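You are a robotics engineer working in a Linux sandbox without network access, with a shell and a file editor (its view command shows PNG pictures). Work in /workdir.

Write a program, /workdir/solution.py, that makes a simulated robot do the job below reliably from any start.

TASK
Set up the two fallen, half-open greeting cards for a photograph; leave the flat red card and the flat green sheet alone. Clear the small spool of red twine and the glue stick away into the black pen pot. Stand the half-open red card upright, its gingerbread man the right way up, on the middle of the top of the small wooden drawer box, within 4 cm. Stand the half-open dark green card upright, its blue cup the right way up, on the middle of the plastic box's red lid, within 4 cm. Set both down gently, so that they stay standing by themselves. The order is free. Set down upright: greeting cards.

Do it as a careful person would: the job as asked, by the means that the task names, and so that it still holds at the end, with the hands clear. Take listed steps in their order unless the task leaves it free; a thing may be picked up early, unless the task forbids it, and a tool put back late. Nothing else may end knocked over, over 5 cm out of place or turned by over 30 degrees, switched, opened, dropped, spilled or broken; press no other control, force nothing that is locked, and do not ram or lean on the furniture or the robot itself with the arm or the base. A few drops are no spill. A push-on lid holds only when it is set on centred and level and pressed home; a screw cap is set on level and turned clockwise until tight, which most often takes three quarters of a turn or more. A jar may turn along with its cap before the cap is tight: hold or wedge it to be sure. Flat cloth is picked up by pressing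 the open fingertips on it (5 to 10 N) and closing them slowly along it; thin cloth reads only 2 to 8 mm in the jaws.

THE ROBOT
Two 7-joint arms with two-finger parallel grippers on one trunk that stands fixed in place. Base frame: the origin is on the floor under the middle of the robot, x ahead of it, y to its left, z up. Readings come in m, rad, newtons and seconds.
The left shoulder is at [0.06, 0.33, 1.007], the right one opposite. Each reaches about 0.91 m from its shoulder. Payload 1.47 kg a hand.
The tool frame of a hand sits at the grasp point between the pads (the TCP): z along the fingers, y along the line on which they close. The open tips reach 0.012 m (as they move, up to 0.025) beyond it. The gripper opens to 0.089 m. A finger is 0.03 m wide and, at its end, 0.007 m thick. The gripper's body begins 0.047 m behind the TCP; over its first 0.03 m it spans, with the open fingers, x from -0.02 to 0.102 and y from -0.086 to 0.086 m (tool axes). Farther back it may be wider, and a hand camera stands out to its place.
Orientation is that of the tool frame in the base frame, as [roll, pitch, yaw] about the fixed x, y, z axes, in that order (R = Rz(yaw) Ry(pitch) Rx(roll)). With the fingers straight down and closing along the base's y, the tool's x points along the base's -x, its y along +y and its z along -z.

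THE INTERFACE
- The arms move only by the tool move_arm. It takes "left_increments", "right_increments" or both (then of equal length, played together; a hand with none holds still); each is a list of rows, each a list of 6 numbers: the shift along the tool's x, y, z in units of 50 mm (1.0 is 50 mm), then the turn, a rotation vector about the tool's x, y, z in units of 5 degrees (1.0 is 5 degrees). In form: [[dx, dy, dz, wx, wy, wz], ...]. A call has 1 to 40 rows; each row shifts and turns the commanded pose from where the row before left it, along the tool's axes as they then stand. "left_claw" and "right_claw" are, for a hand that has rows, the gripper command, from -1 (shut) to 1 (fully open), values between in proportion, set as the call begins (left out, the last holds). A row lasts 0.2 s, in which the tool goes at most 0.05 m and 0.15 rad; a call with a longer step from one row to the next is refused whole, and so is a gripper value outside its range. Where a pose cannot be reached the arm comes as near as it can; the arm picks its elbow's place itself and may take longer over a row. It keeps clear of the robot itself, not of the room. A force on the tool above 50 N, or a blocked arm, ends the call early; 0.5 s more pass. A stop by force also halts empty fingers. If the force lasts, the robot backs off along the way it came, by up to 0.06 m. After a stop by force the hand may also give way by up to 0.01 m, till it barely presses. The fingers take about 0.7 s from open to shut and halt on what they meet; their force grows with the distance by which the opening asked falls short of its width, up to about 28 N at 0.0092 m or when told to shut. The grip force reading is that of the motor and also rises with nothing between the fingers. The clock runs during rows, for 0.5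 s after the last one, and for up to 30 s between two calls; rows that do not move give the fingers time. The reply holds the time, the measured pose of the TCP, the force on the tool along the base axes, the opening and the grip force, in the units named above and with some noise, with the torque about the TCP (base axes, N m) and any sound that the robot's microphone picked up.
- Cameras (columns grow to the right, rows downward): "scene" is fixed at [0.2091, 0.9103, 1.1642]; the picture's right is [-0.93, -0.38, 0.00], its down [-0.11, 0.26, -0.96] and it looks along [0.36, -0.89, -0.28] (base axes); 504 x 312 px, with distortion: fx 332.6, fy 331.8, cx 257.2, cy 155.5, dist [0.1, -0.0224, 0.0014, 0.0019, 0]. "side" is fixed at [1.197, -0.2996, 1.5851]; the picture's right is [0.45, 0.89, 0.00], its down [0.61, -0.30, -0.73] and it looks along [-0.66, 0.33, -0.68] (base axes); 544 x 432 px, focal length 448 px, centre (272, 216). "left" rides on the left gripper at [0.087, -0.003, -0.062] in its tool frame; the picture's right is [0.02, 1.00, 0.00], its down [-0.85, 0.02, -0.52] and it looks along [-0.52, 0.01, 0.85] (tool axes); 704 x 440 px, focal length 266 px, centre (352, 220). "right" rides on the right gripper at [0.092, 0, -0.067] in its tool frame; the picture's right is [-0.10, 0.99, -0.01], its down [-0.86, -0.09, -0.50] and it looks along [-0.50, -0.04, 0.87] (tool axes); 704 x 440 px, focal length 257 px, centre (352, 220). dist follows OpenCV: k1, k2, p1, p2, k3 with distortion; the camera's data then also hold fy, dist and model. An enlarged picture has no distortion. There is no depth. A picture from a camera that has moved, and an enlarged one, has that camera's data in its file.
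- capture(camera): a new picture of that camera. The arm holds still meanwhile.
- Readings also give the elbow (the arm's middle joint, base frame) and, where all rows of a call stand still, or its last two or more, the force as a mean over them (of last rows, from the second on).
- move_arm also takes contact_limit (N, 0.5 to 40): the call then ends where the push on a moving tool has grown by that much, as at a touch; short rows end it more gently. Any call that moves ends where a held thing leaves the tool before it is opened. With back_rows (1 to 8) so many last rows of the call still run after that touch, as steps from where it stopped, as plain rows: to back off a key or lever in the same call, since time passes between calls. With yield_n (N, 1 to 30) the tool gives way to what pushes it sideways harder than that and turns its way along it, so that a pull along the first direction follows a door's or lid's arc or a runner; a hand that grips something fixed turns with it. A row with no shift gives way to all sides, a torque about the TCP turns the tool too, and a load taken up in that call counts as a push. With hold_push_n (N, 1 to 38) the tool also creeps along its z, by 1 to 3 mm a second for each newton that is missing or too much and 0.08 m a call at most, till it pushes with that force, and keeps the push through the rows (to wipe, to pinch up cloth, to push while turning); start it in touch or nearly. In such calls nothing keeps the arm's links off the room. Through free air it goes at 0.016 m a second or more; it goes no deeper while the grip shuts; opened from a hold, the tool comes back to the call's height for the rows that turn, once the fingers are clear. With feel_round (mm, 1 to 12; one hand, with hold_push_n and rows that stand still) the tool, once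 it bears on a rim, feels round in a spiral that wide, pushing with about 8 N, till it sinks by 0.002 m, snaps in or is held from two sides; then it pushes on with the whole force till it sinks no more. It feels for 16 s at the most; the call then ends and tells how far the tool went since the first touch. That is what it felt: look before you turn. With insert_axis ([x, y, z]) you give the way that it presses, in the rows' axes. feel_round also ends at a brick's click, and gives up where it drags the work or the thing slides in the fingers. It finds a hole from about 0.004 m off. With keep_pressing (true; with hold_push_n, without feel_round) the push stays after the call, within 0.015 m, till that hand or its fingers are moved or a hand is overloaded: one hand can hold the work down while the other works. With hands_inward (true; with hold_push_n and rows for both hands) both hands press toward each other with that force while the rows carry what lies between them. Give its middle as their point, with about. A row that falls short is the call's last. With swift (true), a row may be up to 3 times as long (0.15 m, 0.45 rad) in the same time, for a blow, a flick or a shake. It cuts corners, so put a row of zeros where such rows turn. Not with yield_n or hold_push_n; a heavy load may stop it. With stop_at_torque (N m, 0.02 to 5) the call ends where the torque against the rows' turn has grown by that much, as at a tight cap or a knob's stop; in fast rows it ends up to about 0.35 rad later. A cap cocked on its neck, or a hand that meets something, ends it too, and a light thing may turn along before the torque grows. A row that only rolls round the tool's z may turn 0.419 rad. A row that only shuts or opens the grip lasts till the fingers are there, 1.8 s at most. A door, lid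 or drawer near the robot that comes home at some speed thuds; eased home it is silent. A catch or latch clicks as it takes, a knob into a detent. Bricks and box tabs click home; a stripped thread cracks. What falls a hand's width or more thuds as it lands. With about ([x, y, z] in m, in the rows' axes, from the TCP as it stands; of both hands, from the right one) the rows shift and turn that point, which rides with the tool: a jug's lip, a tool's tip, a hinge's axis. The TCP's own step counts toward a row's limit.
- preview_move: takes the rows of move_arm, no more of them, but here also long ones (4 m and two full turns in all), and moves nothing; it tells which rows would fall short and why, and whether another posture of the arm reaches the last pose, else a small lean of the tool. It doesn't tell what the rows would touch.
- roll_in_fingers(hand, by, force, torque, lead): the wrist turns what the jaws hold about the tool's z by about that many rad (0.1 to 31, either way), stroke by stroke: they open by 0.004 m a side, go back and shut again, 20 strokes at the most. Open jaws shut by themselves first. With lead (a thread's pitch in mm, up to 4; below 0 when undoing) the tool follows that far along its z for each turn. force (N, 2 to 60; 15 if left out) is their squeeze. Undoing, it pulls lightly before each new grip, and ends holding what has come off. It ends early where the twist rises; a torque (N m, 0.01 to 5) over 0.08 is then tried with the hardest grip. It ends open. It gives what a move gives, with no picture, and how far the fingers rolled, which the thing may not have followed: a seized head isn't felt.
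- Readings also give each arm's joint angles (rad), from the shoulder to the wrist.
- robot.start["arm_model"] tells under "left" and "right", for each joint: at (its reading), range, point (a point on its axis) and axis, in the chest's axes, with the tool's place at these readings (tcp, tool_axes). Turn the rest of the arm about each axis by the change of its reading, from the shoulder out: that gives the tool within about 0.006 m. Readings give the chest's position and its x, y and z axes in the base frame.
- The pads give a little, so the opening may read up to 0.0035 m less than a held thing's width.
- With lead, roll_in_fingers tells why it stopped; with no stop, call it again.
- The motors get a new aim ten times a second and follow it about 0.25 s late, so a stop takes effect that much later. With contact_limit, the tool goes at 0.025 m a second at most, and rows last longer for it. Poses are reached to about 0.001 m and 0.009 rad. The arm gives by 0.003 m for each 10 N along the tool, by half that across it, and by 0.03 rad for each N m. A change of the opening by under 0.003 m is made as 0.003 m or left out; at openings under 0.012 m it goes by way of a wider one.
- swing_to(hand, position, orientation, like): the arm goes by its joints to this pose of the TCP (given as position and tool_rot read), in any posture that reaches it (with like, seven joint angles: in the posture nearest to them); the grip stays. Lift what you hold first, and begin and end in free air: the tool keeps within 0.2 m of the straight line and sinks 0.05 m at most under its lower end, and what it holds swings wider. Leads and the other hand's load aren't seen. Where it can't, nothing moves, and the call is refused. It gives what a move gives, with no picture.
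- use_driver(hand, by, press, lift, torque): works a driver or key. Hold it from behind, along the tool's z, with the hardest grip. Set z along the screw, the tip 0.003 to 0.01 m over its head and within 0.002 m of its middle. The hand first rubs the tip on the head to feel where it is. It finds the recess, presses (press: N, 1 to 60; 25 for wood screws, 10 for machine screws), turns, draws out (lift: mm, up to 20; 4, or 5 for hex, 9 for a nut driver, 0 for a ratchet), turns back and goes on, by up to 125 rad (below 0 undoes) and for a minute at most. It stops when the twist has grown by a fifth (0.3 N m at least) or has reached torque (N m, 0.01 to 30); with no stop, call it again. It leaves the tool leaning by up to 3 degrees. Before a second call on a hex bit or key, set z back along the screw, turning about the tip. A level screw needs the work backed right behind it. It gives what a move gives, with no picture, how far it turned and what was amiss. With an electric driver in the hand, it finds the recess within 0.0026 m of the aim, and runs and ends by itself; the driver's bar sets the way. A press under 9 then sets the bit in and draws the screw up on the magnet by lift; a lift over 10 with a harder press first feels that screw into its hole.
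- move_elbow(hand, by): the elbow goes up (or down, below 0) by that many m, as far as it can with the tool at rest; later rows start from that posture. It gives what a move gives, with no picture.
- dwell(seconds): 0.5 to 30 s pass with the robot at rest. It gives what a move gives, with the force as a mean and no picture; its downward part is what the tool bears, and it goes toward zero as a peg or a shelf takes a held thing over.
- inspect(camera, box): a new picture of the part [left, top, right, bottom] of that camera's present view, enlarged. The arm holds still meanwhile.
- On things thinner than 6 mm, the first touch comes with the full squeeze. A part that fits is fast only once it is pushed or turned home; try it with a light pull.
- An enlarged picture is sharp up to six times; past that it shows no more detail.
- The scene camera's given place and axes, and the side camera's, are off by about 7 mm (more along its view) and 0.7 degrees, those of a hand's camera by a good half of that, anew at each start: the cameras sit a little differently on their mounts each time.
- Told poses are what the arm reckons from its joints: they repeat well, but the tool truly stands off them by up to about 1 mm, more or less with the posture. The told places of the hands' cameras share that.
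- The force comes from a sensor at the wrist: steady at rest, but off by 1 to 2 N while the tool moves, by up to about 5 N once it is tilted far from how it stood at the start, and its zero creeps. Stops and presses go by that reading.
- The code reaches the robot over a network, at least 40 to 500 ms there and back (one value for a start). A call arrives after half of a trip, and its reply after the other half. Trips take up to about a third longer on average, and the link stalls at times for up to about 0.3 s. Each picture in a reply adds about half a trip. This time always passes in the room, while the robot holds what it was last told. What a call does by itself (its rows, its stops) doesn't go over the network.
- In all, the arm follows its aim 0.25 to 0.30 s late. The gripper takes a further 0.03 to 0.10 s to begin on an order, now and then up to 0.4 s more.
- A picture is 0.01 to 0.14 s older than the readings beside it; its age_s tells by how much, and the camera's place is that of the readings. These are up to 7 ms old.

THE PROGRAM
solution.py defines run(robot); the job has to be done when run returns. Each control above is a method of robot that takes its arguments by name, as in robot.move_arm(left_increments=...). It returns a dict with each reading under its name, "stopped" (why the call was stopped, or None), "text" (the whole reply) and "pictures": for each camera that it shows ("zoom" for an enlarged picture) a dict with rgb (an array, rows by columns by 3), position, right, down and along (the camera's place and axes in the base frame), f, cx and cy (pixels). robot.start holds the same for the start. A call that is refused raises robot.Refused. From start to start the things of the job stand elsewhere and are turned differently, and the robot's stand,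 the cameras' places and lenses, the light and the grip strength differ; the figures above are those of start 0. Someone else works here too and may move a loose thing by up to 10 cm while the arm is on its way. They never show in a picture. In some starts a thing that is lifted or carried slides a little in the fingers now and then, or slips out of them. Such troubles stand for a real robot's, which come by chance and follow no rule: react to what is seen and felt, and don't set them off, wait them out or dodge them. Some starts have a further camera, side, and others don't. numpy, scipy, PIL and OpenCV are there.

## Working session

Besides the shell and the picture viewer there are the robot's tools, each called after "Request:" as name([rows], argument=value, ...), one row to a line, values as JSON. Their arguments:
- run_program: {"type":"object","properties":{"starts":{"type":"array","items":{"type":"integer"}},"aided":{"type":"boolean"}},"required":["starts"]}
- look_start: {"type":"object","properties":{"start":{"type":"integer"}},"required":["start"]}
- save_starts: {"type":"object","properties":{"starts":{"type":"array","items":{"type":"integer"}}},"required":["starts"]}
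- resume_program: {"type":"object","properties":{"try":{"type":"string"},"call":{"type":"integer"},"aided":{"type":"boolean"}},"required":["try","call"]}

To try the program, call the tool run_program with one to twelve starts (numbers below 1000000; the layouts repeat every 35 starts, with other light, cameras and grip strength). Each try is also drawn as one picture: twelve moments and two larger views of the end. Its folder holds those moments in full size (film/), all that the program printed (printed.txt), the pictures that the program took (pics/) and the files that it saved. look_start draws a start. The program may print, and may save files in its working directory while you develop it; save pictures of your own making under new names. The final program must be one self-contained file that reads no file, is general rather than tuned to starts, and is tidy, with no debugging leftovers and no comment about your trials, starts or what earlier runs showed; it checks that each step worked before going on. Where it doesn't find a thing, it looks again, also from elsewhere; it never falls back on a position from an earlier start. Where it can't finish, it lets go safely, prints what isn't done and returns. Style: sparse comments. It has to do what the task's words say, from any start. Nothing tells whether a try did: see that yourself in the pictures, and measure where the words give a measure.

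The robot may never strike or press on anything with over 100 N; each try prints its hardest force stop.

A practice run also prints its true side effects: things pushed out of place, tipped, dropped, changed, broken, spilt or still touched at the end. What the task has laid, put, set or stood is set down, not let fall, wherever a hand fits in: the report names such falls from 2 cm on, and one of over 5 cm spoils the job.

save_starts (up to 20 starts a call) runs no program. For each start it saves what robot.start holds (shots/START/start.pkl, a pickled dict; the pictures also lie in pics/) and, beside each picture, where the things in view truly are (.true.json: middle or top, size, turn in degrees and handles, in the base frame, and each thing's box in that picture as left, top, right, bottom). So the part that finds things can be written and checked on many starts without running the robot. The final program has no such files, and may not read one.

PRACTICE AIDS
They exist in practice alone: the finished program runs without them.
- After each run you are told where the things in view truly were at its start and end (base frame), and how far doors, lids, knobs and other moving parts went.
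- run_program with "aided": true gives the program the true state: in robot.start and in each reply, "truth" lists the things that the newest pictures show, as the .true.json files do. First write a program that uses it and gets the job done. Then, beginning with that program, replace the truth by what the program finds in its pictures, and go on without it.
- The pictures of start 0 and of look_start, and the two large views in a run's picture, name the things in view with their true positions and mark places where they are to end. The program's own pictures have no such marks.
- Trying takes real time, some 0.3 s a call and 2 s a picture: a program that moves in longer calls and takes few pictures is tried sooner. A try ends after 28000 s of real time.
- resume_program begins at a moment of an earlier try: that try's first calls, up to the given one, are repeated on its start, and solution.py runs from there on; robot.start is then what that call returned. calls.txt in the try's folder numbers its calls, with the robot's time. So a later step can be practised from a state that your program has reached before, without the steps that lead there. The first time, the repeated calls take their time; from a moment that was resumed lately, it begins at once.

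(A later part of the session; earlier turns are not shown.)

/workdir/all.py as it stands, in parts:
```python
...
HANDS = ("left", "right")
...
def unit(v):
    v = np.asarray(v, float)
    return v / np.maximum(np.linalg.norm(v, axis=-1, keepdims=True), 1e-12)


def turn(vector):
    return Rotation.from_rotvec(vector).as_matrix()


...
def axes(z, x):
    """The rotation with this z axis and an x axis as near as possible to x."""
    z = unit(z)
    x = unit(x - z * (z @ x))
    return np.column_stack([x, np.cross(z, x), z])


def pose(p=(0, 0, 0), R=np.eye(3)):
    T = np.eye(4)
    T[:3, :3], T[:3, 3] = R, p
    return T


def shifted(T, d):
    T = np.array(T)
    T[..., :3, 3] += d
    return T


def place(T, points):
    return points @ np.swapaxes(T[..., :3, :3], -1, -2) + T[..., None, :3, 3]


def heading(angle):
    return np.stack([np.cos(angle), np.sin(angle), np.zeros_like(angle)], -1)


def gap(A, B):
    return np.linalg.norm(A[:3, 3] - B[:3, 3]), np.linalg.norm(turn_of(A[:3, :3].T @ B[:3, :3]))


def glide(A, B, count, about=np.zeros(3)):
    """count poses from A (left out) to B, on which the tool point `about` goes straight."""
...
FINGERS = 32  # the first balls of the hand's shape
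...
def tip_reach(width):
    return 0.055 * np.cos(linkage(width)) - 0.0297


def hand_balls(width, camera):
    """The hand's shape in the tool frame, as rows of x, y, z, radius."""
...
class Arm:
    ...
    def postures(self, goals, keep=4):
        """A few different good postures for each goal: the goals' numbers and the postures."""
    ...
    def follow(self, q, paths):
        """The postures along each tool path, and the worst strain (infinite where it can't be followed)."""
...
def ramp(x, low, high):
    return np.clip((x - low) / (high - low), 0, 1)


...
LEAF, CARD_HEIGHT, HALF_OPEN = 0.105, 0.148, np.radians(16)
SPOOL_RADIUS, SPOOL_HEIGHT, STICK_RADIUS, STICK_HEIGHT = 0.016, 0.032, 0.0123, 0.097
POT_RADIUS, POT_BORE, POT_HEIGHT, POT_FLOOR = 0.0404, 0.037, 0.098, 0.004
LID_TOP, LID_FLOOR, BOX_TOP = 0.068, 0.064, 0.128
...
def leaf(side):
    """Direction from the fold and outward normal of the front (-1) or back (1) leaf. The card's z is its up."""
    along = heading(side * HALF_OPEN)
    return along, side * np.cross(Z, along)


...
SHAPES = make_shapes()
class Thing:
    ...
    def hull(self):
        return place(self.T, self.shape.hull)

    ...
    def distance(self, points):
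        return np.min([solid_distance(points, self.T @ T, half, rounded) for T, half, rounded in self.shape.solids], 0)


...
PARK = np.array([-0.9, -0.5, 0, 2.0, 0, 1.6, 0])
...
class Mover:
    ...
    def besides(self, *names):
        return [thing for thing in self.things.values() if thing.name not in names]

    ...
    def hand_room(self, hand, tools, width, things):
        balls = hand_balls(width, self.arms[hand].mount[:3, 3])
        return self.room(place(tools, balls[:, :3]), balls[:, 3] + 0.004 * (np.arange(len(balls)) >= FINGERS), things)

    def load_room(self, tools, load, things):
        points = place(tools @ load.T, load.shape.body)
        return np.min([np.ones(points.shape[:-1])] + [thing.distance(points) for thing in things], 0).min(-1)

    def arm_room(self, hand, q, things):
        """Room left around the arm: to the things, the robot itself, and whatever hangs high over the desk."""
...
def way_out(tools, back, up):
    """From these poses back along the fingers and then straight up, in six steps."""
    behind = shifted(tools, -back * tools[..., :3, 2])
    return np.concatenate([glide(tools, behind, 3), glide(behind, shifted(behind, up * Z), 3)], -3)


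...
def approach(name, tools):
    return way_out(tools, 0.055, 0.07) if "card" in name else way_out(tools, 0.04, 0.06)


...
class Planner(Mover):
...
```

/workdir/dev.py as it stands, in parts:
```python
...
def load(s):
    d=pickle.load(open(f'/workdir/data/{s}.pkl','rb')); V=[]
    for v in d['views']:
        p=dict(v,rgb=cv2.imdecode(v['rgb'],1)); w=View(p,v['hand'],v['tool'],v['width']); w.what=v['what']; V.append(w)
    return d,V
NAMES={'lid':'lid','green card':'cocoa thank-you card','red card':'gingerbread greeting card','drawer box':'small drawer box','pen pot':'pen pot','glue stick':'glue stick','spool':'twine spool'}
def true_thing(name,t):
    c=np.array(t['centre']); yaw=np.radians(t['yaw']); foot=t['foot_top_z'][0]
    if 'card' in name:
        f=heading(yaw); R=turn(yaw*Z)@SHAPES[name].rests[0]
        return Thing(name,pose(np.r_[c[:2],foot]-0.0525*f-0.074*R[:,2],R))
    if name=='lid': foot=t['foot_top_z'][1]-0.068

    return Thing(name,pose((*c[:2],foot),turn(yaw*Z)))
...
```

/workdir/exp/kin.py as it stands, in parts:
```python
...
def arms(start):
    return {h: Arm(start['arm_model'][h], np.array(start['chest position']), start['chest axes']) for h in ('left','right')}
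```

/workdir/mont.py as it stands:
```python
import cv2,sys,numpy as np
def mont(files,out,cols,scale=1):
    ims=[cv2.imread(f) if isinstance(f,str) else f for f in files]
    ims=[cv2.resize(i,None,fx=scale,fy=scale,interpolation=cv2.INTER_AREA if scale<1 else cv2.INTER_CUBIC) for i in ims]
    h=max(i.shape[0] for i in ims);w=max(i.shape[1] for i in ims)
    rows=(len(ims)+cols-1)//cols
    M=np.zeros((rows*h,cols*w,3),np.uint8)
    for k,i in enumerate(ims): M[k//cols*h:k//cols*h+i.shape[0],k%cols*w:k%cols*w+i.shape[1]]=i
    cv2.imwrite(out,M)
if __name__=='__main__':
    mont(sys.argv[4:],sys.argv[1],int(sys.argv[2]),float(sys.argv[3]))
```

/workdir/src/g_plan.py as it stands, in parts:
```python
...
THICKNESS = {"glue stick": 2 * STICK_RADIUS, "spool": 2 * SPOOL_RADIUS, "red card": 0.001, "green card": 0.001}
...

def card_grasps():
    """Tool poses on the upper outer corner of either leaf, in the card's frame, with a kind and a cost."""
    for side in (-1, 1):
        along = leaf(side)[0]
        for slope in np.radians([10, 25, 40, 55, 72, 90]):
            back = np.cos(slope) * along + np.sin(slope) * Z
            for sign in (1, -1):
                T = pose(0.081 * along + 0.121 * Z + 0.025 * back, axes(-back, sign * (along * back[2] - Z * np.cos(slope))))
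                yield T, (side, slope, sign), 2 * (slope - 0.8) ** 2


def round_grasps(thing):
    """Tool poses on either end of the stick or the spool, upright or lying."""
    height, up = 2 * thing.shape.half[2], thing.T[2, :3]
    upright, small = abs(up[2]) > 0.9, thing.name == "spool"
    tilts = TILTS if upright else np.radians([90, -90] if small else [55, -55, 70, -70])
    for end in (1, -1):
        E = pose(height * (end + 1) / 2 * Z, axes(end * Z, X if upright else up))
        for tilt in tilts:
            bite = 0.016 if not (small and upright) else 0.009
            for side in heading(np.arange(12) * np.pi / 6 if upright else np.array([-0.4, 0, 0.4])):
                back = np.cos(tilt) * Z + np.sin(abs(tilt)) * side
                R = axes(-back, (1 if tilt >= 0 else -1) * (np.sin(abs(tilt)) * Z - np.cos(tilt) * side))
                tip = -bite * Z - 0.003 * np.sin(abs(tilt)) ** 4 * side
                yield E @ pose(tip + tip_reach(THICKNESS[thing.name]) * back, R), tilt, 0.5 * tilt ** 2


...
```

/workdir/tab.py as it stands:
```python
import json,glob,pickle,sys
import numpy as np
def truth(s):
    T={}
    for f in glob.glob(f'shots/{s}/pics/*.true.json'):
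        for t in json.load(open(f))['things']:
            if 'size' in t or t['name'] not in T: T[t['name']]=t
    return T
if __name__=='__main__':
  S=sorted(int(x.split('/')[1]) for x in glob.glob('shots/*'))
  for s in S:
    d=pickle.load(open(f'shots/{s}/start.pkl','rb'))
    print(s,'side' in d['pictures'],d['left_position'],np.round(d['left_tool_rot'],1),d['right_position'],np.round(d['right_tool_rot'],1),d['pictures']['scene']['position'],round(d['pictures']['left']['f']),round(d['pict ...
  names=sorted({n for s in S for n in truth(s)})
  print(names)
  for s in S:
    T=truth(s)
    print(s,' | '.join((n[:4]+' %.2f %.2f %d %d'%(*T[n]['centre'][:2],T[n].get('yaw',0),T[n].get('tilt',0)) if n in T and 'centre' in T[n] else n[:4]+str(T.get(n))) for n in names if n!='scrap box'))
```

```bash
cd /workdir; cat > t13.py <<'E'
from dev import *
from tab import truth
class Fake:
    def __init__(s,st): s.start=st
def grasps(delta,slopes=(0,15,30,38,46,54,62,70),lower=False):
    along,normal=leaf(1)
    for slope in np.radians(slopes):
        back=np.cos(slope)*along+np.sin(slope)*Z
        for sign in (1,-1):
            tip=0.081*along+0.121*Z
            R=axes(-back,sign*(along*back[2]-Z*np.cos(slope)))
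            R=turn(delta*Z)@R
            T=pose(tip-0.025*R[:,2],R)
            if lower:
                M=np.diag([1,1,-1.]); R2=M@T[:3,:3]@np.diag([1,-1,1.]); T=pose(M@T[:3,3]+0.148*Z,R2)
            yield T
rng=np.random.default_rng(0)
res=[]
for s in range(35):
    st=pickle.load(open(f'shots/{s}/start.pkl','rb')); T=truth(s)
    P=Planner(Fake(st)); P.things={n:true_thing(n,T[NAMES[n]]) for n in SHAPES if n not in('glue stick','spool')}; P.desk=T['glue stick']['foot_top_z'][0]
    line=''
    for name in ('red card','green card'):
      th0=P.things[name]
      for k in range(21):
        while True:
            th=Thing(name,shifted(th0.T,(k>0)*rng.uniform(0.04,0.1)*heading(rng.uniform(0,7))))
            if k==0 or min(o.distance(place(th.T,th.shape.body)).min() for o in P.besides(name))>0.01: break
        row=[]
        for delta,lower in ((0,0),(0.2,0),(0.35,0),(0,1)):
            tools=th.T@np.array(list(grasps(delta,lower=lower))); poses=np.concatenate([tools[:,None],approach(name,tools)],1)
            r=P.hand_room('right',poses,0.024,P.besides(name)).min(1); row.append(r.max())
        if k==0: line+=' %s %s'%(name[:3],np.round(1e3*np.array(row)).astype(int))
        else: res.append((name=='red card',*row))
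    print(s,line)
res=np.array(res)
for c in (1,0):
    r=res[res[:,0]==c,1:]; print(c,(r>0.002).mean(0),(np.maximum(r[:,0],r[:,3])>0.002).mean())
E
python t13.py
```

```text
0  red [ 11  22  25 -15] gre [19 30 32 19]
1  red [ -6  -2  -3 -31] gre [19 30 32 19]
2  red [ 7 19 24 -7] gre [19 30 32 19]
3  red [ 7 17 23 -2] gre [19 30 32 19]
4  red [ 11  22  25 -12] gre [19 30 32 19]
5  red [11 22 25 -9] gre [19 30 32 19]
6  red [11 22 25 -6] gre [19 30 32 19]
7  red [ 4 15 21 -1] gre [19 30 32 19]
8  red [ 11  23  25 -12] gre [19 30 32 19]
9  red [ 3 14 21  0] gre [19 30 32 19]
10  red [ 10  22  24 -13] gre [19 30 32 19]
11  red [ 14  25  28 -14] gre [19 30 32 19]
12  red [ 11  22  24 -12] gre [19 30 32 19]
13  red [ 3 14 21  6] gre [19 30 32 19]
14  red [ 7 17 24 -3] gre [19 30 32 19]
15  red [ 11  25  26 -13] gre [19 30 32 19]
16  red [ 7 17 21 -9] gre [19 30 32 19]
17  red [ 3 11 19  4] gre [19 30 32 19]
18  red [  7  17  24 -14] gre [19 30 32 19]
19  red [ 3 11 15 -9] gre [19 30 32 19]
20  red [ 14  25  26 -14] gre [19 30 32 19]
21  red [11 22 25 -4] gre [19 30 32 19]
22  red [11 22 25 -5] gre [19 30 32 19]
23  red [ 7 17 23  4] gre [19 30 32 19]
24  red [14 25 27 -4] gre [19 30 32 19]
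25  red [11 22 25 -8] gre [19 30 32 19]
26  red [-1  9 14  6] gre [19 30 32 19]
27  red [ 3 11 21  2] gre [19 30 32 19]
28  red [ 7 17 24 -2] gre [19 30 32 19]
29  red [11 22 25 -1] gre [19 30 32 19]
30  red [ 11  22  25 -12] gre [19 30 32 19]
31  red [ 3 12 21 -1] gre [19 30 32 19]
32  red [13 25 26 -7] gre [19 30 32 19]
33  red [ 14  25  28 -15] gre [19 30 32 19]
34  red [ 14  26  28 -21] gre [19 30 32 19]
1 [0.68571429 0.84428571 0.87142857 0.26857143] 0.6857142857142857
0 [1. 1. 1. 1.] 1.0
```

```bash
cd /workdir; cat > t13.py <<'E'
from dev import *
from tab import truth
class Fake:
    def __init__(s,st): s.start=st
def grasps(delta,slopes=(0,15,30,40,50,60,70)):
    along,normal=leaf(1)
    for slope in np.radians(slopes):
        back=np.cos(slope)*along+np.sin(slope)*Z
        for sign in (1,-1):
            tip=0.081*along+0.121*Z
            R=axes(-back,sign*(along*back[2]-Z*np.cos(slope)))
            R=turn(delta*Z)@R
            mid=0.093*along+0.121*Z+0.012*np.tan(slope)*Z*0
            T=pose(tip-0.025*R[:,2],R)
            yield T
rng=np.random.default_rng(0)
res=[]
for s in range(35):
    st=pickle.load(open(f'shots/{s}/start.pkl','rb')); T=truth(s)
    P=Planner(Fake(st)); P.things={n:true_thing(n,T[NAMES[n]]) for n in SHAPES if n not in('glue stick','spool')}; P.desk=T['glue stick']['foot_top_z'][0]
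    line=''
    for name in ('red card',):
      th0=P.things[name]
      for k in range(21):
        while True:
            th=Thing(name,shifted(th0.T,(k>0)*rng.uniform(0.04,0.1)*heading(rng.uniform(0,7))))
            if k==0 or min(o.distance(place(th.T,th.shape.body)).min() for o in P.besides(name))>0.01: break
        row=[]
        for delta in (0,0.2,0.35,0.5,0.7):
            tools=th.T@np.array(list(grasps(delta))); poses=np.concatenate([tools[:,None],way_out(tools,0.042,0.08)],1)
            r=P.hand_room('right',poses,0.024,P.besides(name)).min(1); row.append(r.max())
        if k==0: line+=' %s %s'%(name[:3],np.round(1e3*np.array(row)).astype(int))
        else: res.append((name=='red card',*row))
    print(s,line,end=';')
res=np.array(res)
r=res[:,1:]; print((r>0.002).mean(0),(r>0.006).mean(0))
E
python t13.py; cat exp/base.py | head -60; ls runs | head -30
```

```text
0  red [10 23 25 28 30];1  red [-6 -2 -3 -3 13];2  red [10 20 25 26 28];3  red [ 5 17 23 25 27];4  red [10 20 25 26 28];5  red [10 20 25 26 28];6  red [10 20 25 26 28];7  red [ 5 13 22 22 23];8  red [10 25 26 28 30];9  red [ 5 13 21 21 22];10  red [10 20 25 26 28];11  red [14 25 28 29 32];12  red [10 20 25 26 28];13  red [ 5 13 22 22 23];14  red [ 6 20 23 25 27];15  red [10 25 26 28 32];16  red [ 5 15 23 25 27];17  red [ 3 13 17 17 18];18  red [ 8 20 23 26 28];19  red [ 0 12 14 15 15];20  red [14 25 26 28 32];21  red [10 24 26 28 30];22  red [10 20 25 28 30];23  red [ 5 16 23 25 27];24  red [14 25 27 29 32];25  red [10 20 25 26 29];26  red [ 0  6 14 14 16];27  red [ 5 13 19 19 21];28  red [ 5 18 23 25 27];29  red [10 20 25 26 29];30  red [10 20 25 26 28];31  red [ 5 13 19 19 20];32  red [13 25 26 28 32];33  red [14 25 28 29 32];34  red [14 26 28 29 33];[0.68428571 0.84571429 0.86571429 0.91428571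 1.        ] [0.60428571 0.76142857 0.84       0.87714286 1.        ]
import numpy as np, cv2, pickle, time
from scipy.spatial.transform import Rotation as Rot
def unit(v):
    v=np.asarray(v,float); return v/np.linalg.norm(v)
def frame(z,y):
    z=unit(z); y=np.asarray(y,float); y=unit(y-z*(y@z)); return np.column_stack([np.cross(y,z),y,z])
def rz(a): return Rot.from_euler('z',a).as_matrix()
def ry(a): return Rot.from_euler('y',a).as_matrix()
def rx(a): return Rot.from_euler('x',a).as_matrix()
DOWN=np.diag([-1.,1,-1])
class B:
    def __init__(s,robot):
        s.r=robot; s.last=robot.start; s.pics=[]
    def pose(s,h):
        return np.array(s.last[h+'_position']),Rot.from_euler('xyz',s.last[h+'_tool_rot']).as_matrix()
    def rows(s,h,p,R,step=0.04,turn=0.12):
        p0,R0=s.pose(h); w=Rot.from_matrix(R0.T@R).as_rotvec()
        n=int(max(1,np.ceil(np.linalg.norm(p-p0)/step),np.ceil(np.linalg.norm(w)/turn)))
        out=[]
        for i in range(n):
            Ri=R0@Rot.from_rotvec(w*i/n).as_matrix()
            out.append([float(x) for x in np.r_[Ri.T@(p-p0)/n/0.05,np.degrees(w/n)/5]])
        return out
    def go(s,h,p,R=None,claw=None,step=0.04,turn=0.12,**kw):
        if R is None: R=s.pose(h)[1]
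        rows=s.rows(h,np.array(p,float),R,step,turn)
        for i in range(0,len(rows),40):
            a={h+'_increments':rows[i:i+40]}
            if claw is not None: a[h+'_claw']=claw
            s.last=s.r.move_arm(**a,**kw)
            if s.last['stopped']: break
        q,Q=s.pose(h)
        print('go',h,np.round(p,3),'err',np.round(q-p,4),round(np.degrees(Rot.from_matrix(Q.T@R).magnitude()),2),s.last['stopped'],np.round(s.last[h+'_ft_force'],1),s.last[h+'_width'],s.last[h+'_grip_force'],s.last[h+'_joint angles'],list(s.last.get('pictures',{})),s.last['time_s'])
    def claw(s,h,c,n=4):
        s.last=s.r.move_arm(**{h+'_increments':[[0]*6]*n,h+'_claw':c})
        print('claw',c,s.last[h+'_width'],s.last[h+'_grip_force'],s.last[h+'_ft_force'])
    def swing(s,h,p,R,like=None):
        kw={} if like is None else {'like':[float(x) for x in like]}
        s.last=s.r.swing_to(hand=h,position=[float(x) for x in p],orientation=[float(x) for x in Rot.from_matrix(R).as_euler('xyz')],**kw)
        print('swing',np.round(s.pose(h)[0]-p,4),s.last['stopped'],s.last[h+'_joint angles'],s.last['time_s'])
    def cap(s,c):
        r=s.r.capture(camera=c); return r['pictures'][c]
    def zoom(s,c,box):
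        r=s.r.inspect(camera=c,box=[int(x) for x in box]); return r['pictures']['zoom']
def project(pic,P):
    d=np.asarray(P)-pic['position']
    z=d@pic['along']
    return np.stack([pic['cx']+pic['f']*(d@pic['right'])/z,pic['cy']+pic['f']*(d@pic['down'])/z],-1)
003_start0
004_start0
005_start0
006_start0
007_start0
008_start0
009_start0
010_start1
012_start0
012_start1
012_start4
012_start5
013_start12
013_start15
013_start18
013_start21
013_start24
013_start30
013_start33
013_start34
013_start7
013_start9
```

```bash
cd /workdir; python - <<'E'
import re
p='src/g_plan.py'; s=open(p).read()
a=s.index('def card_grasps'); b=s.index('def round_grasps')
s=s[:a]+'''def card_grasps(card):
    """Tool poses on the upper outer corner of either leaf, with how the card then sits in the fingers, and a cost.

    In a tight place the fingers may come in more steeply than the leaf lies; it lines up as it is lifted.
    """
    for side in (-1, 1):
        along, normal = leaf(side)
        on_top = card.T[2, :3] @ normal > 0.5
        for slope in np.radians([5, 22, 38, 50, 62, 76, 90]):
            back = np.cos(slope) * along + np.sin(slope) * Z
            for sign in (1, -1):
                T = pose(0.081 * along + 0.121 * Z + 0.025 * back, axes(-back, sign * (along * back[2] - Z * np.cos(slope))))
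                for steeper in (0, 0.17, 0.33)[:3 if on_top else 1]:
                    R, pivot = turn(side * steeper * Z), 0.093 * along
                    yield card.T @ pose(pivot - R @ pivot, R) @ T, np.linalg.inv(T), 1.5 * (slope - 0.8) ** 2 + 3 * steeper


'''+s[b:]
s=s.replace('''                yield E @ pose(tip + tip_reach(THICKNESS[thing.name]) * back, R), tilt, 0.5 * tilt ** 2
''','''                T = pose(tip + tip_reach(THICKNESS[thing.name]) * back, R)
                yield thing.T @ E @ T, np.linalg.inv(pose(height * Z) @ T), 0.5 * tilt ** 2
''')
open(p,'w').write(s)
E
sed -n 28,48p src/g_plan.py
```

```text
                for steeper in (0, 0.17, 0.33)[:3 if on_top else 1]:
                    R, pivot = turn(side * steeper * Z), 0.093 * along
                    yield card.T @ pose(pivot - R @ pivot, R) @ T, np.linalg.inv(T), 1.5 * (slope - 0.8) ** 2 + 3 * steeper


def round_grasps(thing):
    """Tool poses on either end of the stick or the spool, upright or lying."""
    height, up = 2 * thing.shape.half[2], thing.T[2, :3]
    upright, small = abs(up[2]) > 0.9, thing.name == "spool"
    tilts = TILTS if upright else np.radians([90, -90] if small else [55, -55, 70, -70])
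    for end in (1, -1):
        E = pose(height * (end + 1) / 2 * Z, axes(end * Z, X if upright else up))
        for tilt in tilts:
            bite = 0.016 if not (small and upright) else 0.009
            for side in heading(np.arange(12) * np.pi / 6 if upright else np.array([-0.4, 0, 0.4])):
                back = np.cos(tilt) * Z + np.sin(abs(tilt)) * side
                R = axes(-back, (1 if tilt >= 0 else -1) * (np.sin(abs(tilt)) * Z - np.cos(tilt) * side))
                tip = -bite * Z - 0.003 * np.sin(abs(tilt)) ** 4 * side
                T = pose(tip + tip_reach(THICKNESS[thing.name]) * back, R)
                yield thing.T @ E @ T, np.linalg.inv(pose(height * Z) @ T), 0.5 * tilt ** 2
```

```bash
cd /workdir; cat > src/g_plan.py <<'E'


# ---------------------------------------------------------------- planning

GOALS = {"glue stick": "pen pot", "spool": "pen pot", "red card": "drawer box", "green card": "lid"}
SUPPORTS = {"drawer box": BOX_TOP, "lid": LID_FLOOR, "pen pot": POT_FLOOR}
THICKNESS = {"glue stick": 2 * STICK_RADIUS, "spool": 2 * SPOOL_RADIUS, "red card": 0.001, "green card": 0.001}
TILTS = np.radians([0, 14, -14, 28, -28, 42, -42])
HOPELESS, LIFT = 50, 0.16

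# hover and last: the postures before and after; load: the thing's pose in the tool frame
Option = namedtuple("Option", "cost hand tool load hover last")


def opening(name):
    return THICKNESS[name] + 0.023


def card_grasps(card):
    """Tool poses on the upper outer corner of either leaf, the card's pose in the fingers, and a cost.

    In a tight place the fingers come in more steeply than the leaf lies; it lines up as it is lifted.
    """
    for side in (-1, 1):
        along, normal = leaf(side)
        on_top = card.T[2, :3] @ normal > 0.5
        for slope in np.radians([5, 22, 38, 50, 62, 76, 90]):
            back = np.cos(slope) * along + np.sin(slope) * Z
            for sign in (1, -1):
                T = pose(0.081 * along + 0.121 * Z + 0.025 * back, axes(-back, sign * (along * back[2] - Z * np.cos(slope))))
                for steeper in (0, 0.17, 0.33)[:3 if on_top else 1]:
                    R, pivot = turn(side * steeper * Z), 0.093 * along
                    yield card.T @ pose(pivot - R @ pivot, R) @ T, np.linalg.inv(T), 1.5 * (slope - 0.8) ** 2 + 3 * steeper


def round_grasps(thing):
    """The same for either end of the stick or the spool, upright or lying."""
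    height, up = 2 * thing.shape.half[2], thing.T[2, :3]
    upright, small = abs(up[2]) > 0.9, thing.name == "spool"
    tilts = TILTS if upright else np.radians([90, -90] if small else [55, -55, 70, -70])
    for end in (1, -1):
        E = thing.T @ pose(height * (end + 1) / 2 * Z, axes(end * Z, X if upright else up))
        for tilt in tilts:
            bite, sin = 0.012 if small and upright else 0.016, np.sin(abs(tilt))
            for side in heading(np.arange(12) * np.pi / 6 if upright else np.array([-0.4, 0, 0.4])):
                back = np.cos(tilt) * Z + sin * side
                R = axes(-back, (1 if tilt >= 0 else -1) * (sin * Z - np.cos(tilt) * side))
                tool = E @ pose(tip_reach(THICKNESS[thing.name]) * back - bite * Z - 0.003 * sin ** 4 * side, R)
                yield tool, np.linalg.inv(tool) @ thing.T, 0.5 * tilt ** 2


def way_out(tools, back, up):
    """From these poses back along the fingers and then straight up, in six steps."""
    behind = shifted(tools, -back * tools[..., :3, 2])
    return np.concatenate([glide(tools, behind, 3), glide(behind, shifted(behind, up * Z), 3)], -3)


def way_up(tools, height):
    return glide(tools, shifted(tools, height * Z), 5)


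def approach(tools):
    return way_out(tools, 0.046, 0.07)


def departure(tools):
    return way_out(tools, 0.06, 0.07)


def standing_pose(support, yaw):
    R = turn(yaw * Z)
    return pose(support.T[:3, 3] + SUPPORTS[support.name] * Z - R @ (0.051 * X), R)


def pot_spots(pot, inside, load, turns, aside):
    """For each turn of the tool, the lowest pose to let the load go in the pot, and its cost.

    The first thing goes toward the wall on the side `aside`, to leave room for the second.
    """
    hand = hand_balls(THICKNESS[load.name] + 0.005, np.zeros(3))[:FINGERS + 12]
    fingers = hand[:FINGERS].reshape(2, -1, 4)
    body = place(load.T, load.shape.body)
    balls = np.vstack([hand, ((fingers[:, 1:] + fingers[:, :-1]) / 2).reshape(-1, 4), np.c_[body, np.zeros(len(body))]])
    shifts = np.array([(x, y, 0) for x in range(-9, 10) for y in range(-9, 10) if x * x + y * y < 83]) * 0.0025
    rim, floor = pot.T[2, 3] + POT_HEIGHT, pot.T[2, 3] + POT_FLOOR
    filling = [(p, thing.shape.half[0] * (1.2 if thing.name == "spool" else 1)) for thing in inside for p in place(
        thing.T, thing.shape.centre + np.linspace(-1, 1, 7)[:, None] * (thing.shape.half[2] - 0.7 * thing.shape.half[0]) * Z)]
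    tools, costs = [], []
    for R in turns:
        origins = (pot.T[:3, 3] + shifts - R @ load.centre) * (1, 1, 0)
        points = (origins[:, None] + balls[:, :3] @ R.T).astype(np.float32)
        apart = [np.hypot(points[..., 0] - p[0], points[..., 1] - p[1]) for p in [pot.T[:3, 3]] + [p for p, _ in filling]]
        wall = np.maximum(0, np.maximum(POT_BORE - apart[0], apart[0] - POT_RADIUS))
        heights = []
        for margin in (0.002, 0.004):
            size = balls[:, 3] + margin
            lowest = np.where(wall < size, rim + np.sqrt(np.maximum(0, size ** 2 - wall ** 2)), floor + balls[:, 3])
            for (p, radius), d in zip(filling, apart[1:]):
                clear = (size + radius - 0.001) ** 2 - d ** 2
                lowest = np.maximum(lowest, (clear > 0) * (p[2] + np.sqrt(np.abs(clear))))
            heights.append((lowest - points[..., 2]).max(1))
        falls = np.array(heights) + (body @ R[2]).min() - floor
        cost = 40 * falls[0] + 15 * np.minimum(falls[1], falls[0] + 0.02)
        axis = R @ load.T[:3, 2]
        if not inside:
            foot = shifts - load.shape.half[2] * np.sign(axis[2]) * axis * (1, 1, 0)
            cost += 1 - 30 * np.linalg.norm(foot, axis=1) - 15 * foot @ aside
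        k = np.argmin(cost)
        tools.append(pose(origins[k] + heights[0][k] * Z, R))
        costs.append(cost[k] + 2 * (1 - abs(axis[2])) + 2 * HOPELESS * (falls[0][k] > 0.085))
    return np.array(tools), np.array(costs)


class Planner(Mover):
    def within_reach(self, hand, tools):
        return np.linalg.norm(tools[:, :3, 3] - 0.22 * tools[:, :3, 2] - self.arms[hand].shoulder, axis=1) < 0.78

    def toward(self, hand, thing):
        return unit((self.arms[hand].shoulder - thing.centre) * (1, 1, 0))

    def options(self, hand, tools, loads, costs, first, second):
        """Postures from which the arm can follow both paths; it comes in along `first` and leaves along `second`."""
        arm, keep = self.arms[hand], np.flatnonzero(self.within_reach(hand, tools) & (costs < HOPELESS))
        if not len(keep):
            return []
        keep = keep[np.argsort(costs[keep])[:80]]
        index, q = arm.postures(tools[keep], 2)
        index = keep[index]
        (way_in, strain_in), (way_off, strain_off) = arm.follow(q, first[index]), arm.follow(q, second[index])
        cost = costs[index] + np.maximum(strain_in, strain_off)
        for k in np.flatnonzero(cost < HOPELESS):
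            room = self.arm_room(hand, np.vstack([q[k], way_in[k, 1::2], way_off[k, ::2]]), self.besides()).min()
            cost[k] += 2 * ramp(room, 0.04, 0) + HOPELESS * (room < 0)
        return [Option(cost[k], hand, tools[index[k]], loads[index[k]], way_in[k, -1], way_off[k, -1])
                for k in np.argsort(cost) if cost[k] < HOPELESS]

    def picks(self, hand, thing):
        tools, loads, costs = map(np.array, zip(*(card_grasps if "card" in thing.name else round_grasps)(thing)))
        width, others = opening(thing.name), self.besides(thing.name)
        coming, lift = approach(tools), way_up(tools, LIFT)
        poses = np.concatenate([tools[:, None], coming, lift], 1)
        room = self.hand_room(hand, poses, width, others).min(1)
        beside = self.hand_room(hand, shifted(poses, 0.02 * Z), width, others).min(1)
        cramped = np.minimum(room, self.hand_room(hand, poses[:, :7], width, [thing]).min(1)) < 0.001
        costs += 2 * ramp(room, 0.012, 0) + ramp(beside, 0.025, 0) + HOPELESS * cramped
        return self.options(hand, tools, loads, costs, coming, lift)

    def contents(self):
        return [self.things[name] for name in ("glue stick", "spool") if self.is_done(name)]

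    def pot_places(self, hand, load):
        pot = self.things["pen pot"]
        axis, back = load.T[:3, 2] * np.sign(load.T[:3, 2] @ load.centre), self.toward(hand, pot)
        plumb = -np.arctan2(axis[0], axis[2])
        tilts = plumb + np.array([0, 0.08, -0.08, 0.15, -0.15]) if load.name == "glue stick" else np.r_[plumb, TILTS]
        turns = np.array([turn(a * Z) @ axes(-Z, back) @ turn(tilt * Y) for a in np.arange(12) * np.pi / 6 for tilt in tilts])
        near = self.within_reach(hand, np.array([pose(pot.centre + 0.04 * Z, R) for R in turns]))
        turns = turns[near & (turns[:, :, 2] @ back < 0.1) & (turns[:, 2, 2] < -0.2)]
        if not len(turns):
            return []
        tools, costs = pot_spots(pot, self.contents(), load, turns, back)
        others = [thing for thing in self.besides(load.name) if np.linalg.norm(thing.centre - pot.centre) > POT_RADIUS + 0.01]
        path = way_up(tools, 0.13)
        room = self.hand_room(hand, np.concatenate([tools[:, None], path], 1), opening(load.name), others).min(1)
        costs += ramp(room, 0.03, 0) + HOPELESS * (room < 0.005)
        return self.options(hand, tools, [load.T] * len(tools), costs, path, path)

    def card_places(self, hand, load):
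        """The card stands along the lid, inside its rim, and rather shows its front to the robot."""
        target = self.things[GOALS[load.name]]
        angles = np.arange(24) * np.pi / 12
        cards = np.array([standing_pose(target, np.arctan2(target.T[1, 0], target.T[0, 0]) + a) for a in angles])
        tools = cards @ np.linalg.inv(load.T)
        costs = 0.4 * (1 - cards[:, :3, :3] @ leaf(-1)[1] @ unit(-target.centre * (1, 1, 0)))
        if target.name == "lid":
            costs += np.interp(np.abs(np.sin(angles)), (0.1, 0.26, 0.5), (0, 4, HOPELESS))
        coming, leaving = way_up(tools, 0.07), departure(tools)
        poses = np.concatenate([tools[:, None], coming, leaving], 1)
        room = np.minimum(self.hand_room(hand, poses, opening(load.name), self.besides(load.name)).min(1),
                          self.load_room(coming, load, self.besides(load.name, target.name)).min(1))
        costs += ramp(room, 0.03, 0) + HOPELESS * (room < 0.005)
        return self.options(hand, tools, [load.T] * len(tools), costs, coming, leaving)

    def places(self, hand, load):
        return (self.card_places if "card" in load.name else self.pot_places)(hand, load)

    def plan(self, name):
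        """The best way to pick the thing up such that the same hand can set it down, or None."""
        best, least = None, HOPELESS
        for hand in HANDS:
            places = {}
            for pick in self.picks(hand, self.things[name]):
                if pick.cost > least:
                    break
                load = Thing(name, pick.load)
                hold = tuple(np.round(np.r_[load.centre, load.T[:3, 2]], 3))
                if hold not in places:
                    places[hold] = self.places(hand, load)
                for option in places[hold]:
                    cost = pick.cost + option.cost + 0.25 * np.linalg.norm(option.hover - pick.last)
                    if cost < least:
                        best, least = pick._replace(cost=cost), cost
        return best

    def is_covered(self, name):
        above = [place(other.T, other.shape.body) - drop * Z for other in self.besides(name)
                 for drop in np.arange(0.01, 0.1, 0.01)]
        return self.things[name].distance(np.vstack(above)).min() < -0.004

    def is_done(self, name):
        if name not in self.things or GOALS[name] not in self.things:
            return False
        thing, target = self.things[name], self.things[GOALS[name]]
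        off = thing.centre - target.T[:3, 3]
        if target.name == "pen pot":
            return np.hypot(*off[:2]) < POT_BORE and off[2] < POT_HEIGHT
        return (np.hypot(*off[:2]) < 0.03 and thing.T[2, 2] > np.cos(0.14)
                and abs(off[2] - CARD_HEIGHT / 2 - SUPPORTS[target.name]) < 0.012)
E
cat > t11.py <<'E'
from dev import *
from tab import truth
class Fake:
    def __init__(s,st): s.start=st
for s in [int(a) for a in sys.argv[1:]] or range(35):
    st=pickle.load(open(f'shots/{s}/start.pkl','rb')); T=truth(s)
    if not all(NAMES[n] in T for n in SHAPES): print(s,'missing',[n for n in SHAPES if NAMES[n] not in T]); continue
    P=Planner(Fake(st)); P.state=dict(st,**{h+'_joint angles':PARK for h in HANDS})
    P.things={n:true_thing(n,T[NAMES[n]]) for n in SHAPES}; P.desk=T['glue stick']['foot_top_z'][0]
    line=''
    for n in GOALS:
        t0=time.time(); p=P.plan(n)
        if p is None: line+=f' | {n[:3]} NONE'; continue
        load=Thing(n,p.load); o=min(P.places(p.hand,load),key=lambda o:o.cost+0.25*np.linalg.norm(o.hover-p.last))
        cov=P.is_covered(n); old=P.things[n]
        P.things[n]=th=Thing(n,o.tool@load.T); pot=P.things['pen pot']
        line+=' | %s%s %s %.1f %.0fs '%(n[:3],'!'*int(cov),p.hand[0],p.cost,time.time()-t0)
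        if 'card' in n: line+='a%d d%d s%d yaw%d'%(np.degrees(np.arcsin(-o.tool[2,2])),np.degrees(gap(p.tool@p.load,old.T)[1]),np.sign(o.tool[2,0]),np.degrees(np.arctan2(th.T[1,0],th.T[0,0])))
        else:
            fall=th.hull[:,2].min()-pot.T[2,3]-POT_FLOOR; foot=place(th.T,np.array([0*Z,2*th.shape.centre])); foot=foot[foot[:,2].argmin()]
            line+='t%d/%d l%d fall%d %s'%(np.degrees(np.arccos(-p.tool[2,2]-1e-9*-1)),np.degrees(np.arccos(min(1,-o.tool[2,2]))),np.degrees(np.arccos(min(1,abs(th.T[2,2])))),fall*1e3,np.round((foot-pot.centre)[:2]*1e3).astype(int))
            P.things[n]=Thing(n,pose((*foot[:2],pot.T[2,3]+POT_FLOOR)))
    print('%2d'%s,line,flush=True)
E
(python t11.py $(seq 0 17) > v/p1.txt 2>&1 &  python t11.py $(seq 18 34) > v/p2.txt 2>&1; wait); cat v/p1.txt v/p2.txt
```

```text
 0  | glu l 0.6 2s t13/5 l8 fall0 [-20   6] | spo l 2.9 4s t13/14 l0 fall38 [ 7 -8] | red r 1.6 1s a38 d0 s-1 yaw-140 | gre r 0.8 1s a22 d0 s-1 yaw-89
 1  | glu l 1.5 1s t41/46 l4 fall0 [19 -9] | spo l 4.9 1s t13/42 l28 fall76 [-10 -12] | red NONE | gre r 0.8 1s a21 d0 s-1 yaw-91
 2  | glu l 0.9 2s t27/19 l8 fall0 [-20   4] | spo l 3.1 3s t13/27 l14 fall42 [16 -3] | red r 1.9 1s a50 d18 s-1 yaw-140 | gre r 0.8 1s a22 d0 s-1 yaw-89
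/workdir/t11.py:21: RuntimeWarning: invalid value encountered in arccos
  line+='t%d/%d l%d fall%d %s'%(np.degrees(np.arccos(-p.tool[2,2]-1e-9*-1)),np.degrees(np.arccos(min(1,-o.tool[2,2]))),np.degrees(np.arccos(min(1,abs(th.T[2,2])))),fall*1e3,np.round((foot-pot.centre)[:2]*1e3).astype(int))
Traceback (most recent call last):
  File "/workdir/t11.py", line 21, in <module>
    line+='t%d/%d l%d fall%d %s'%(np.degrees(np.arccos(-p.tool[2,2]-1e-9*-1)),np.degrees(np.arccos(min(1,-o.tool[2,2]))),np.degrees(np.arccos(min(1,abs(th.T[2,2])))),fall*1e3,np.round((foot-pot.centre)[:2]*1e3).astype(int))
          ~~~~~~~~~~~~~~~~~~~~~~^~~~~~~~~~~~~~~~~~~~~~~~~~~~~~~~~~~~~~~~~~~~~~~~~~~~~~~~~~~~~~~~~~~~~~~~~~~~~~~~~~~~~~~~~~~~~~~~~~~~~~~~~~~~~~~~~~~~~~~~~~~~~~~~~~~~~~~~~~~~~~~~~~~~~~~~~~~~~~~~~~~~~~~~~~~~~~~~~~~~~~~~~~~~~~~
ValueError: cannot convert float NaN to integer
18  | glu l 0.8 2s t27/19 l8 fall0 [-20   1] | spo l 3.0 3s t13/27 l13 fall42 [16 -3] | red r 2.0 0s a50 d18 s-1 yaw-146 | gre r 0.8 1s a22 d0 s-1 yaw-88
19  | glu l 0.7 3s t13/5 l8 fall0 [-19   7] | spo l 2.8 5s t13/14 l0 fall39 [10 -2] | red r 5.3 0s a61 d18 s-1 yaw-158 | gre r 0.8 1s a21 d0 s-1 yaw-80
20  | glu l 1.2 2s t41/33 l8 fall0 [-14  -5] | spo l 4.4 2s t13/27 l13 fall65 [19 -3] | red r 1.2 1s a38 d0 s-1 yaw-128 | gre r 0.8 1s a22 d0 s-1 yaw-96
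21  | glu l 0.8 2s t27/19 l8 fall0 [-20   4] | spo l 3.1 3s t13/27 l14 fall42 [16 -3] | red r 1.4 1s a38 d0 s-1 yaw-129 | gre r 0.8 1s a22 d0 s-1 yaw-109
22  | glu l 0.7 2s t27/19 l8 fall0 [-20   3] | spo l 3.1 3s t13/27 l14 fall42 [16 -3] | red r 1.6 1s a38 d0 s-1 yaw-135 | gre r 0.8 0s a22 d0 s-1 yaw-95
/workdir/t11.py:21: RuntimeWarning: invalid value encountered in arccos
  line+='t%d/%d l%d fall%d %s'%(np.degrees(np.arccos(-p.tool[2,2]-1e-9*-1)),np.degrees(np.arccos(min(1,-o.tool[2,2]))),np.degrees(np.arccos(min(1,abs(th.T[2,2])))),fall*1e3,np.round((foot-pot.centre)[:2]*1e3).astype(int))
Traceback (most recent call last):
  File "/workdir/t11.py", line 21, in <module>
    line+='t%d/%d l%d fall%d %s'%(np.degrees(np.arccos(-p.tool[2,2]-1e-9*-1)),np.degrees(np.arccos(min(1,-o.tool[2,2]))),np.degrees(np.arccos(min(1,abs(th.T[2,2])))),fall*1e3,np.round((foot-pot.centre)[:2]*1e3).astype(int))
          ~~~~~~~~~~~~~~~~~~~~~~^~~~~~~~~~~~~~~~~~~~~~~~~~~~~~~~~~~~~~~~~~~~~~~~~~~~~~~~~~~~~~~~~~~~~~~~~~~~~~~~~~~~~~~~~~~~~~~~~~~~~~~~~~~~~~~~~~~~~~~~~~~~~~~~~~~~~~~~~~~~~~~~~~~~~~~~~~~~~~~~~~~~~~~~~~~~~~~~~~~~~~~~~~~~~~~
ValueError: cannot convert float NaN to integer
```

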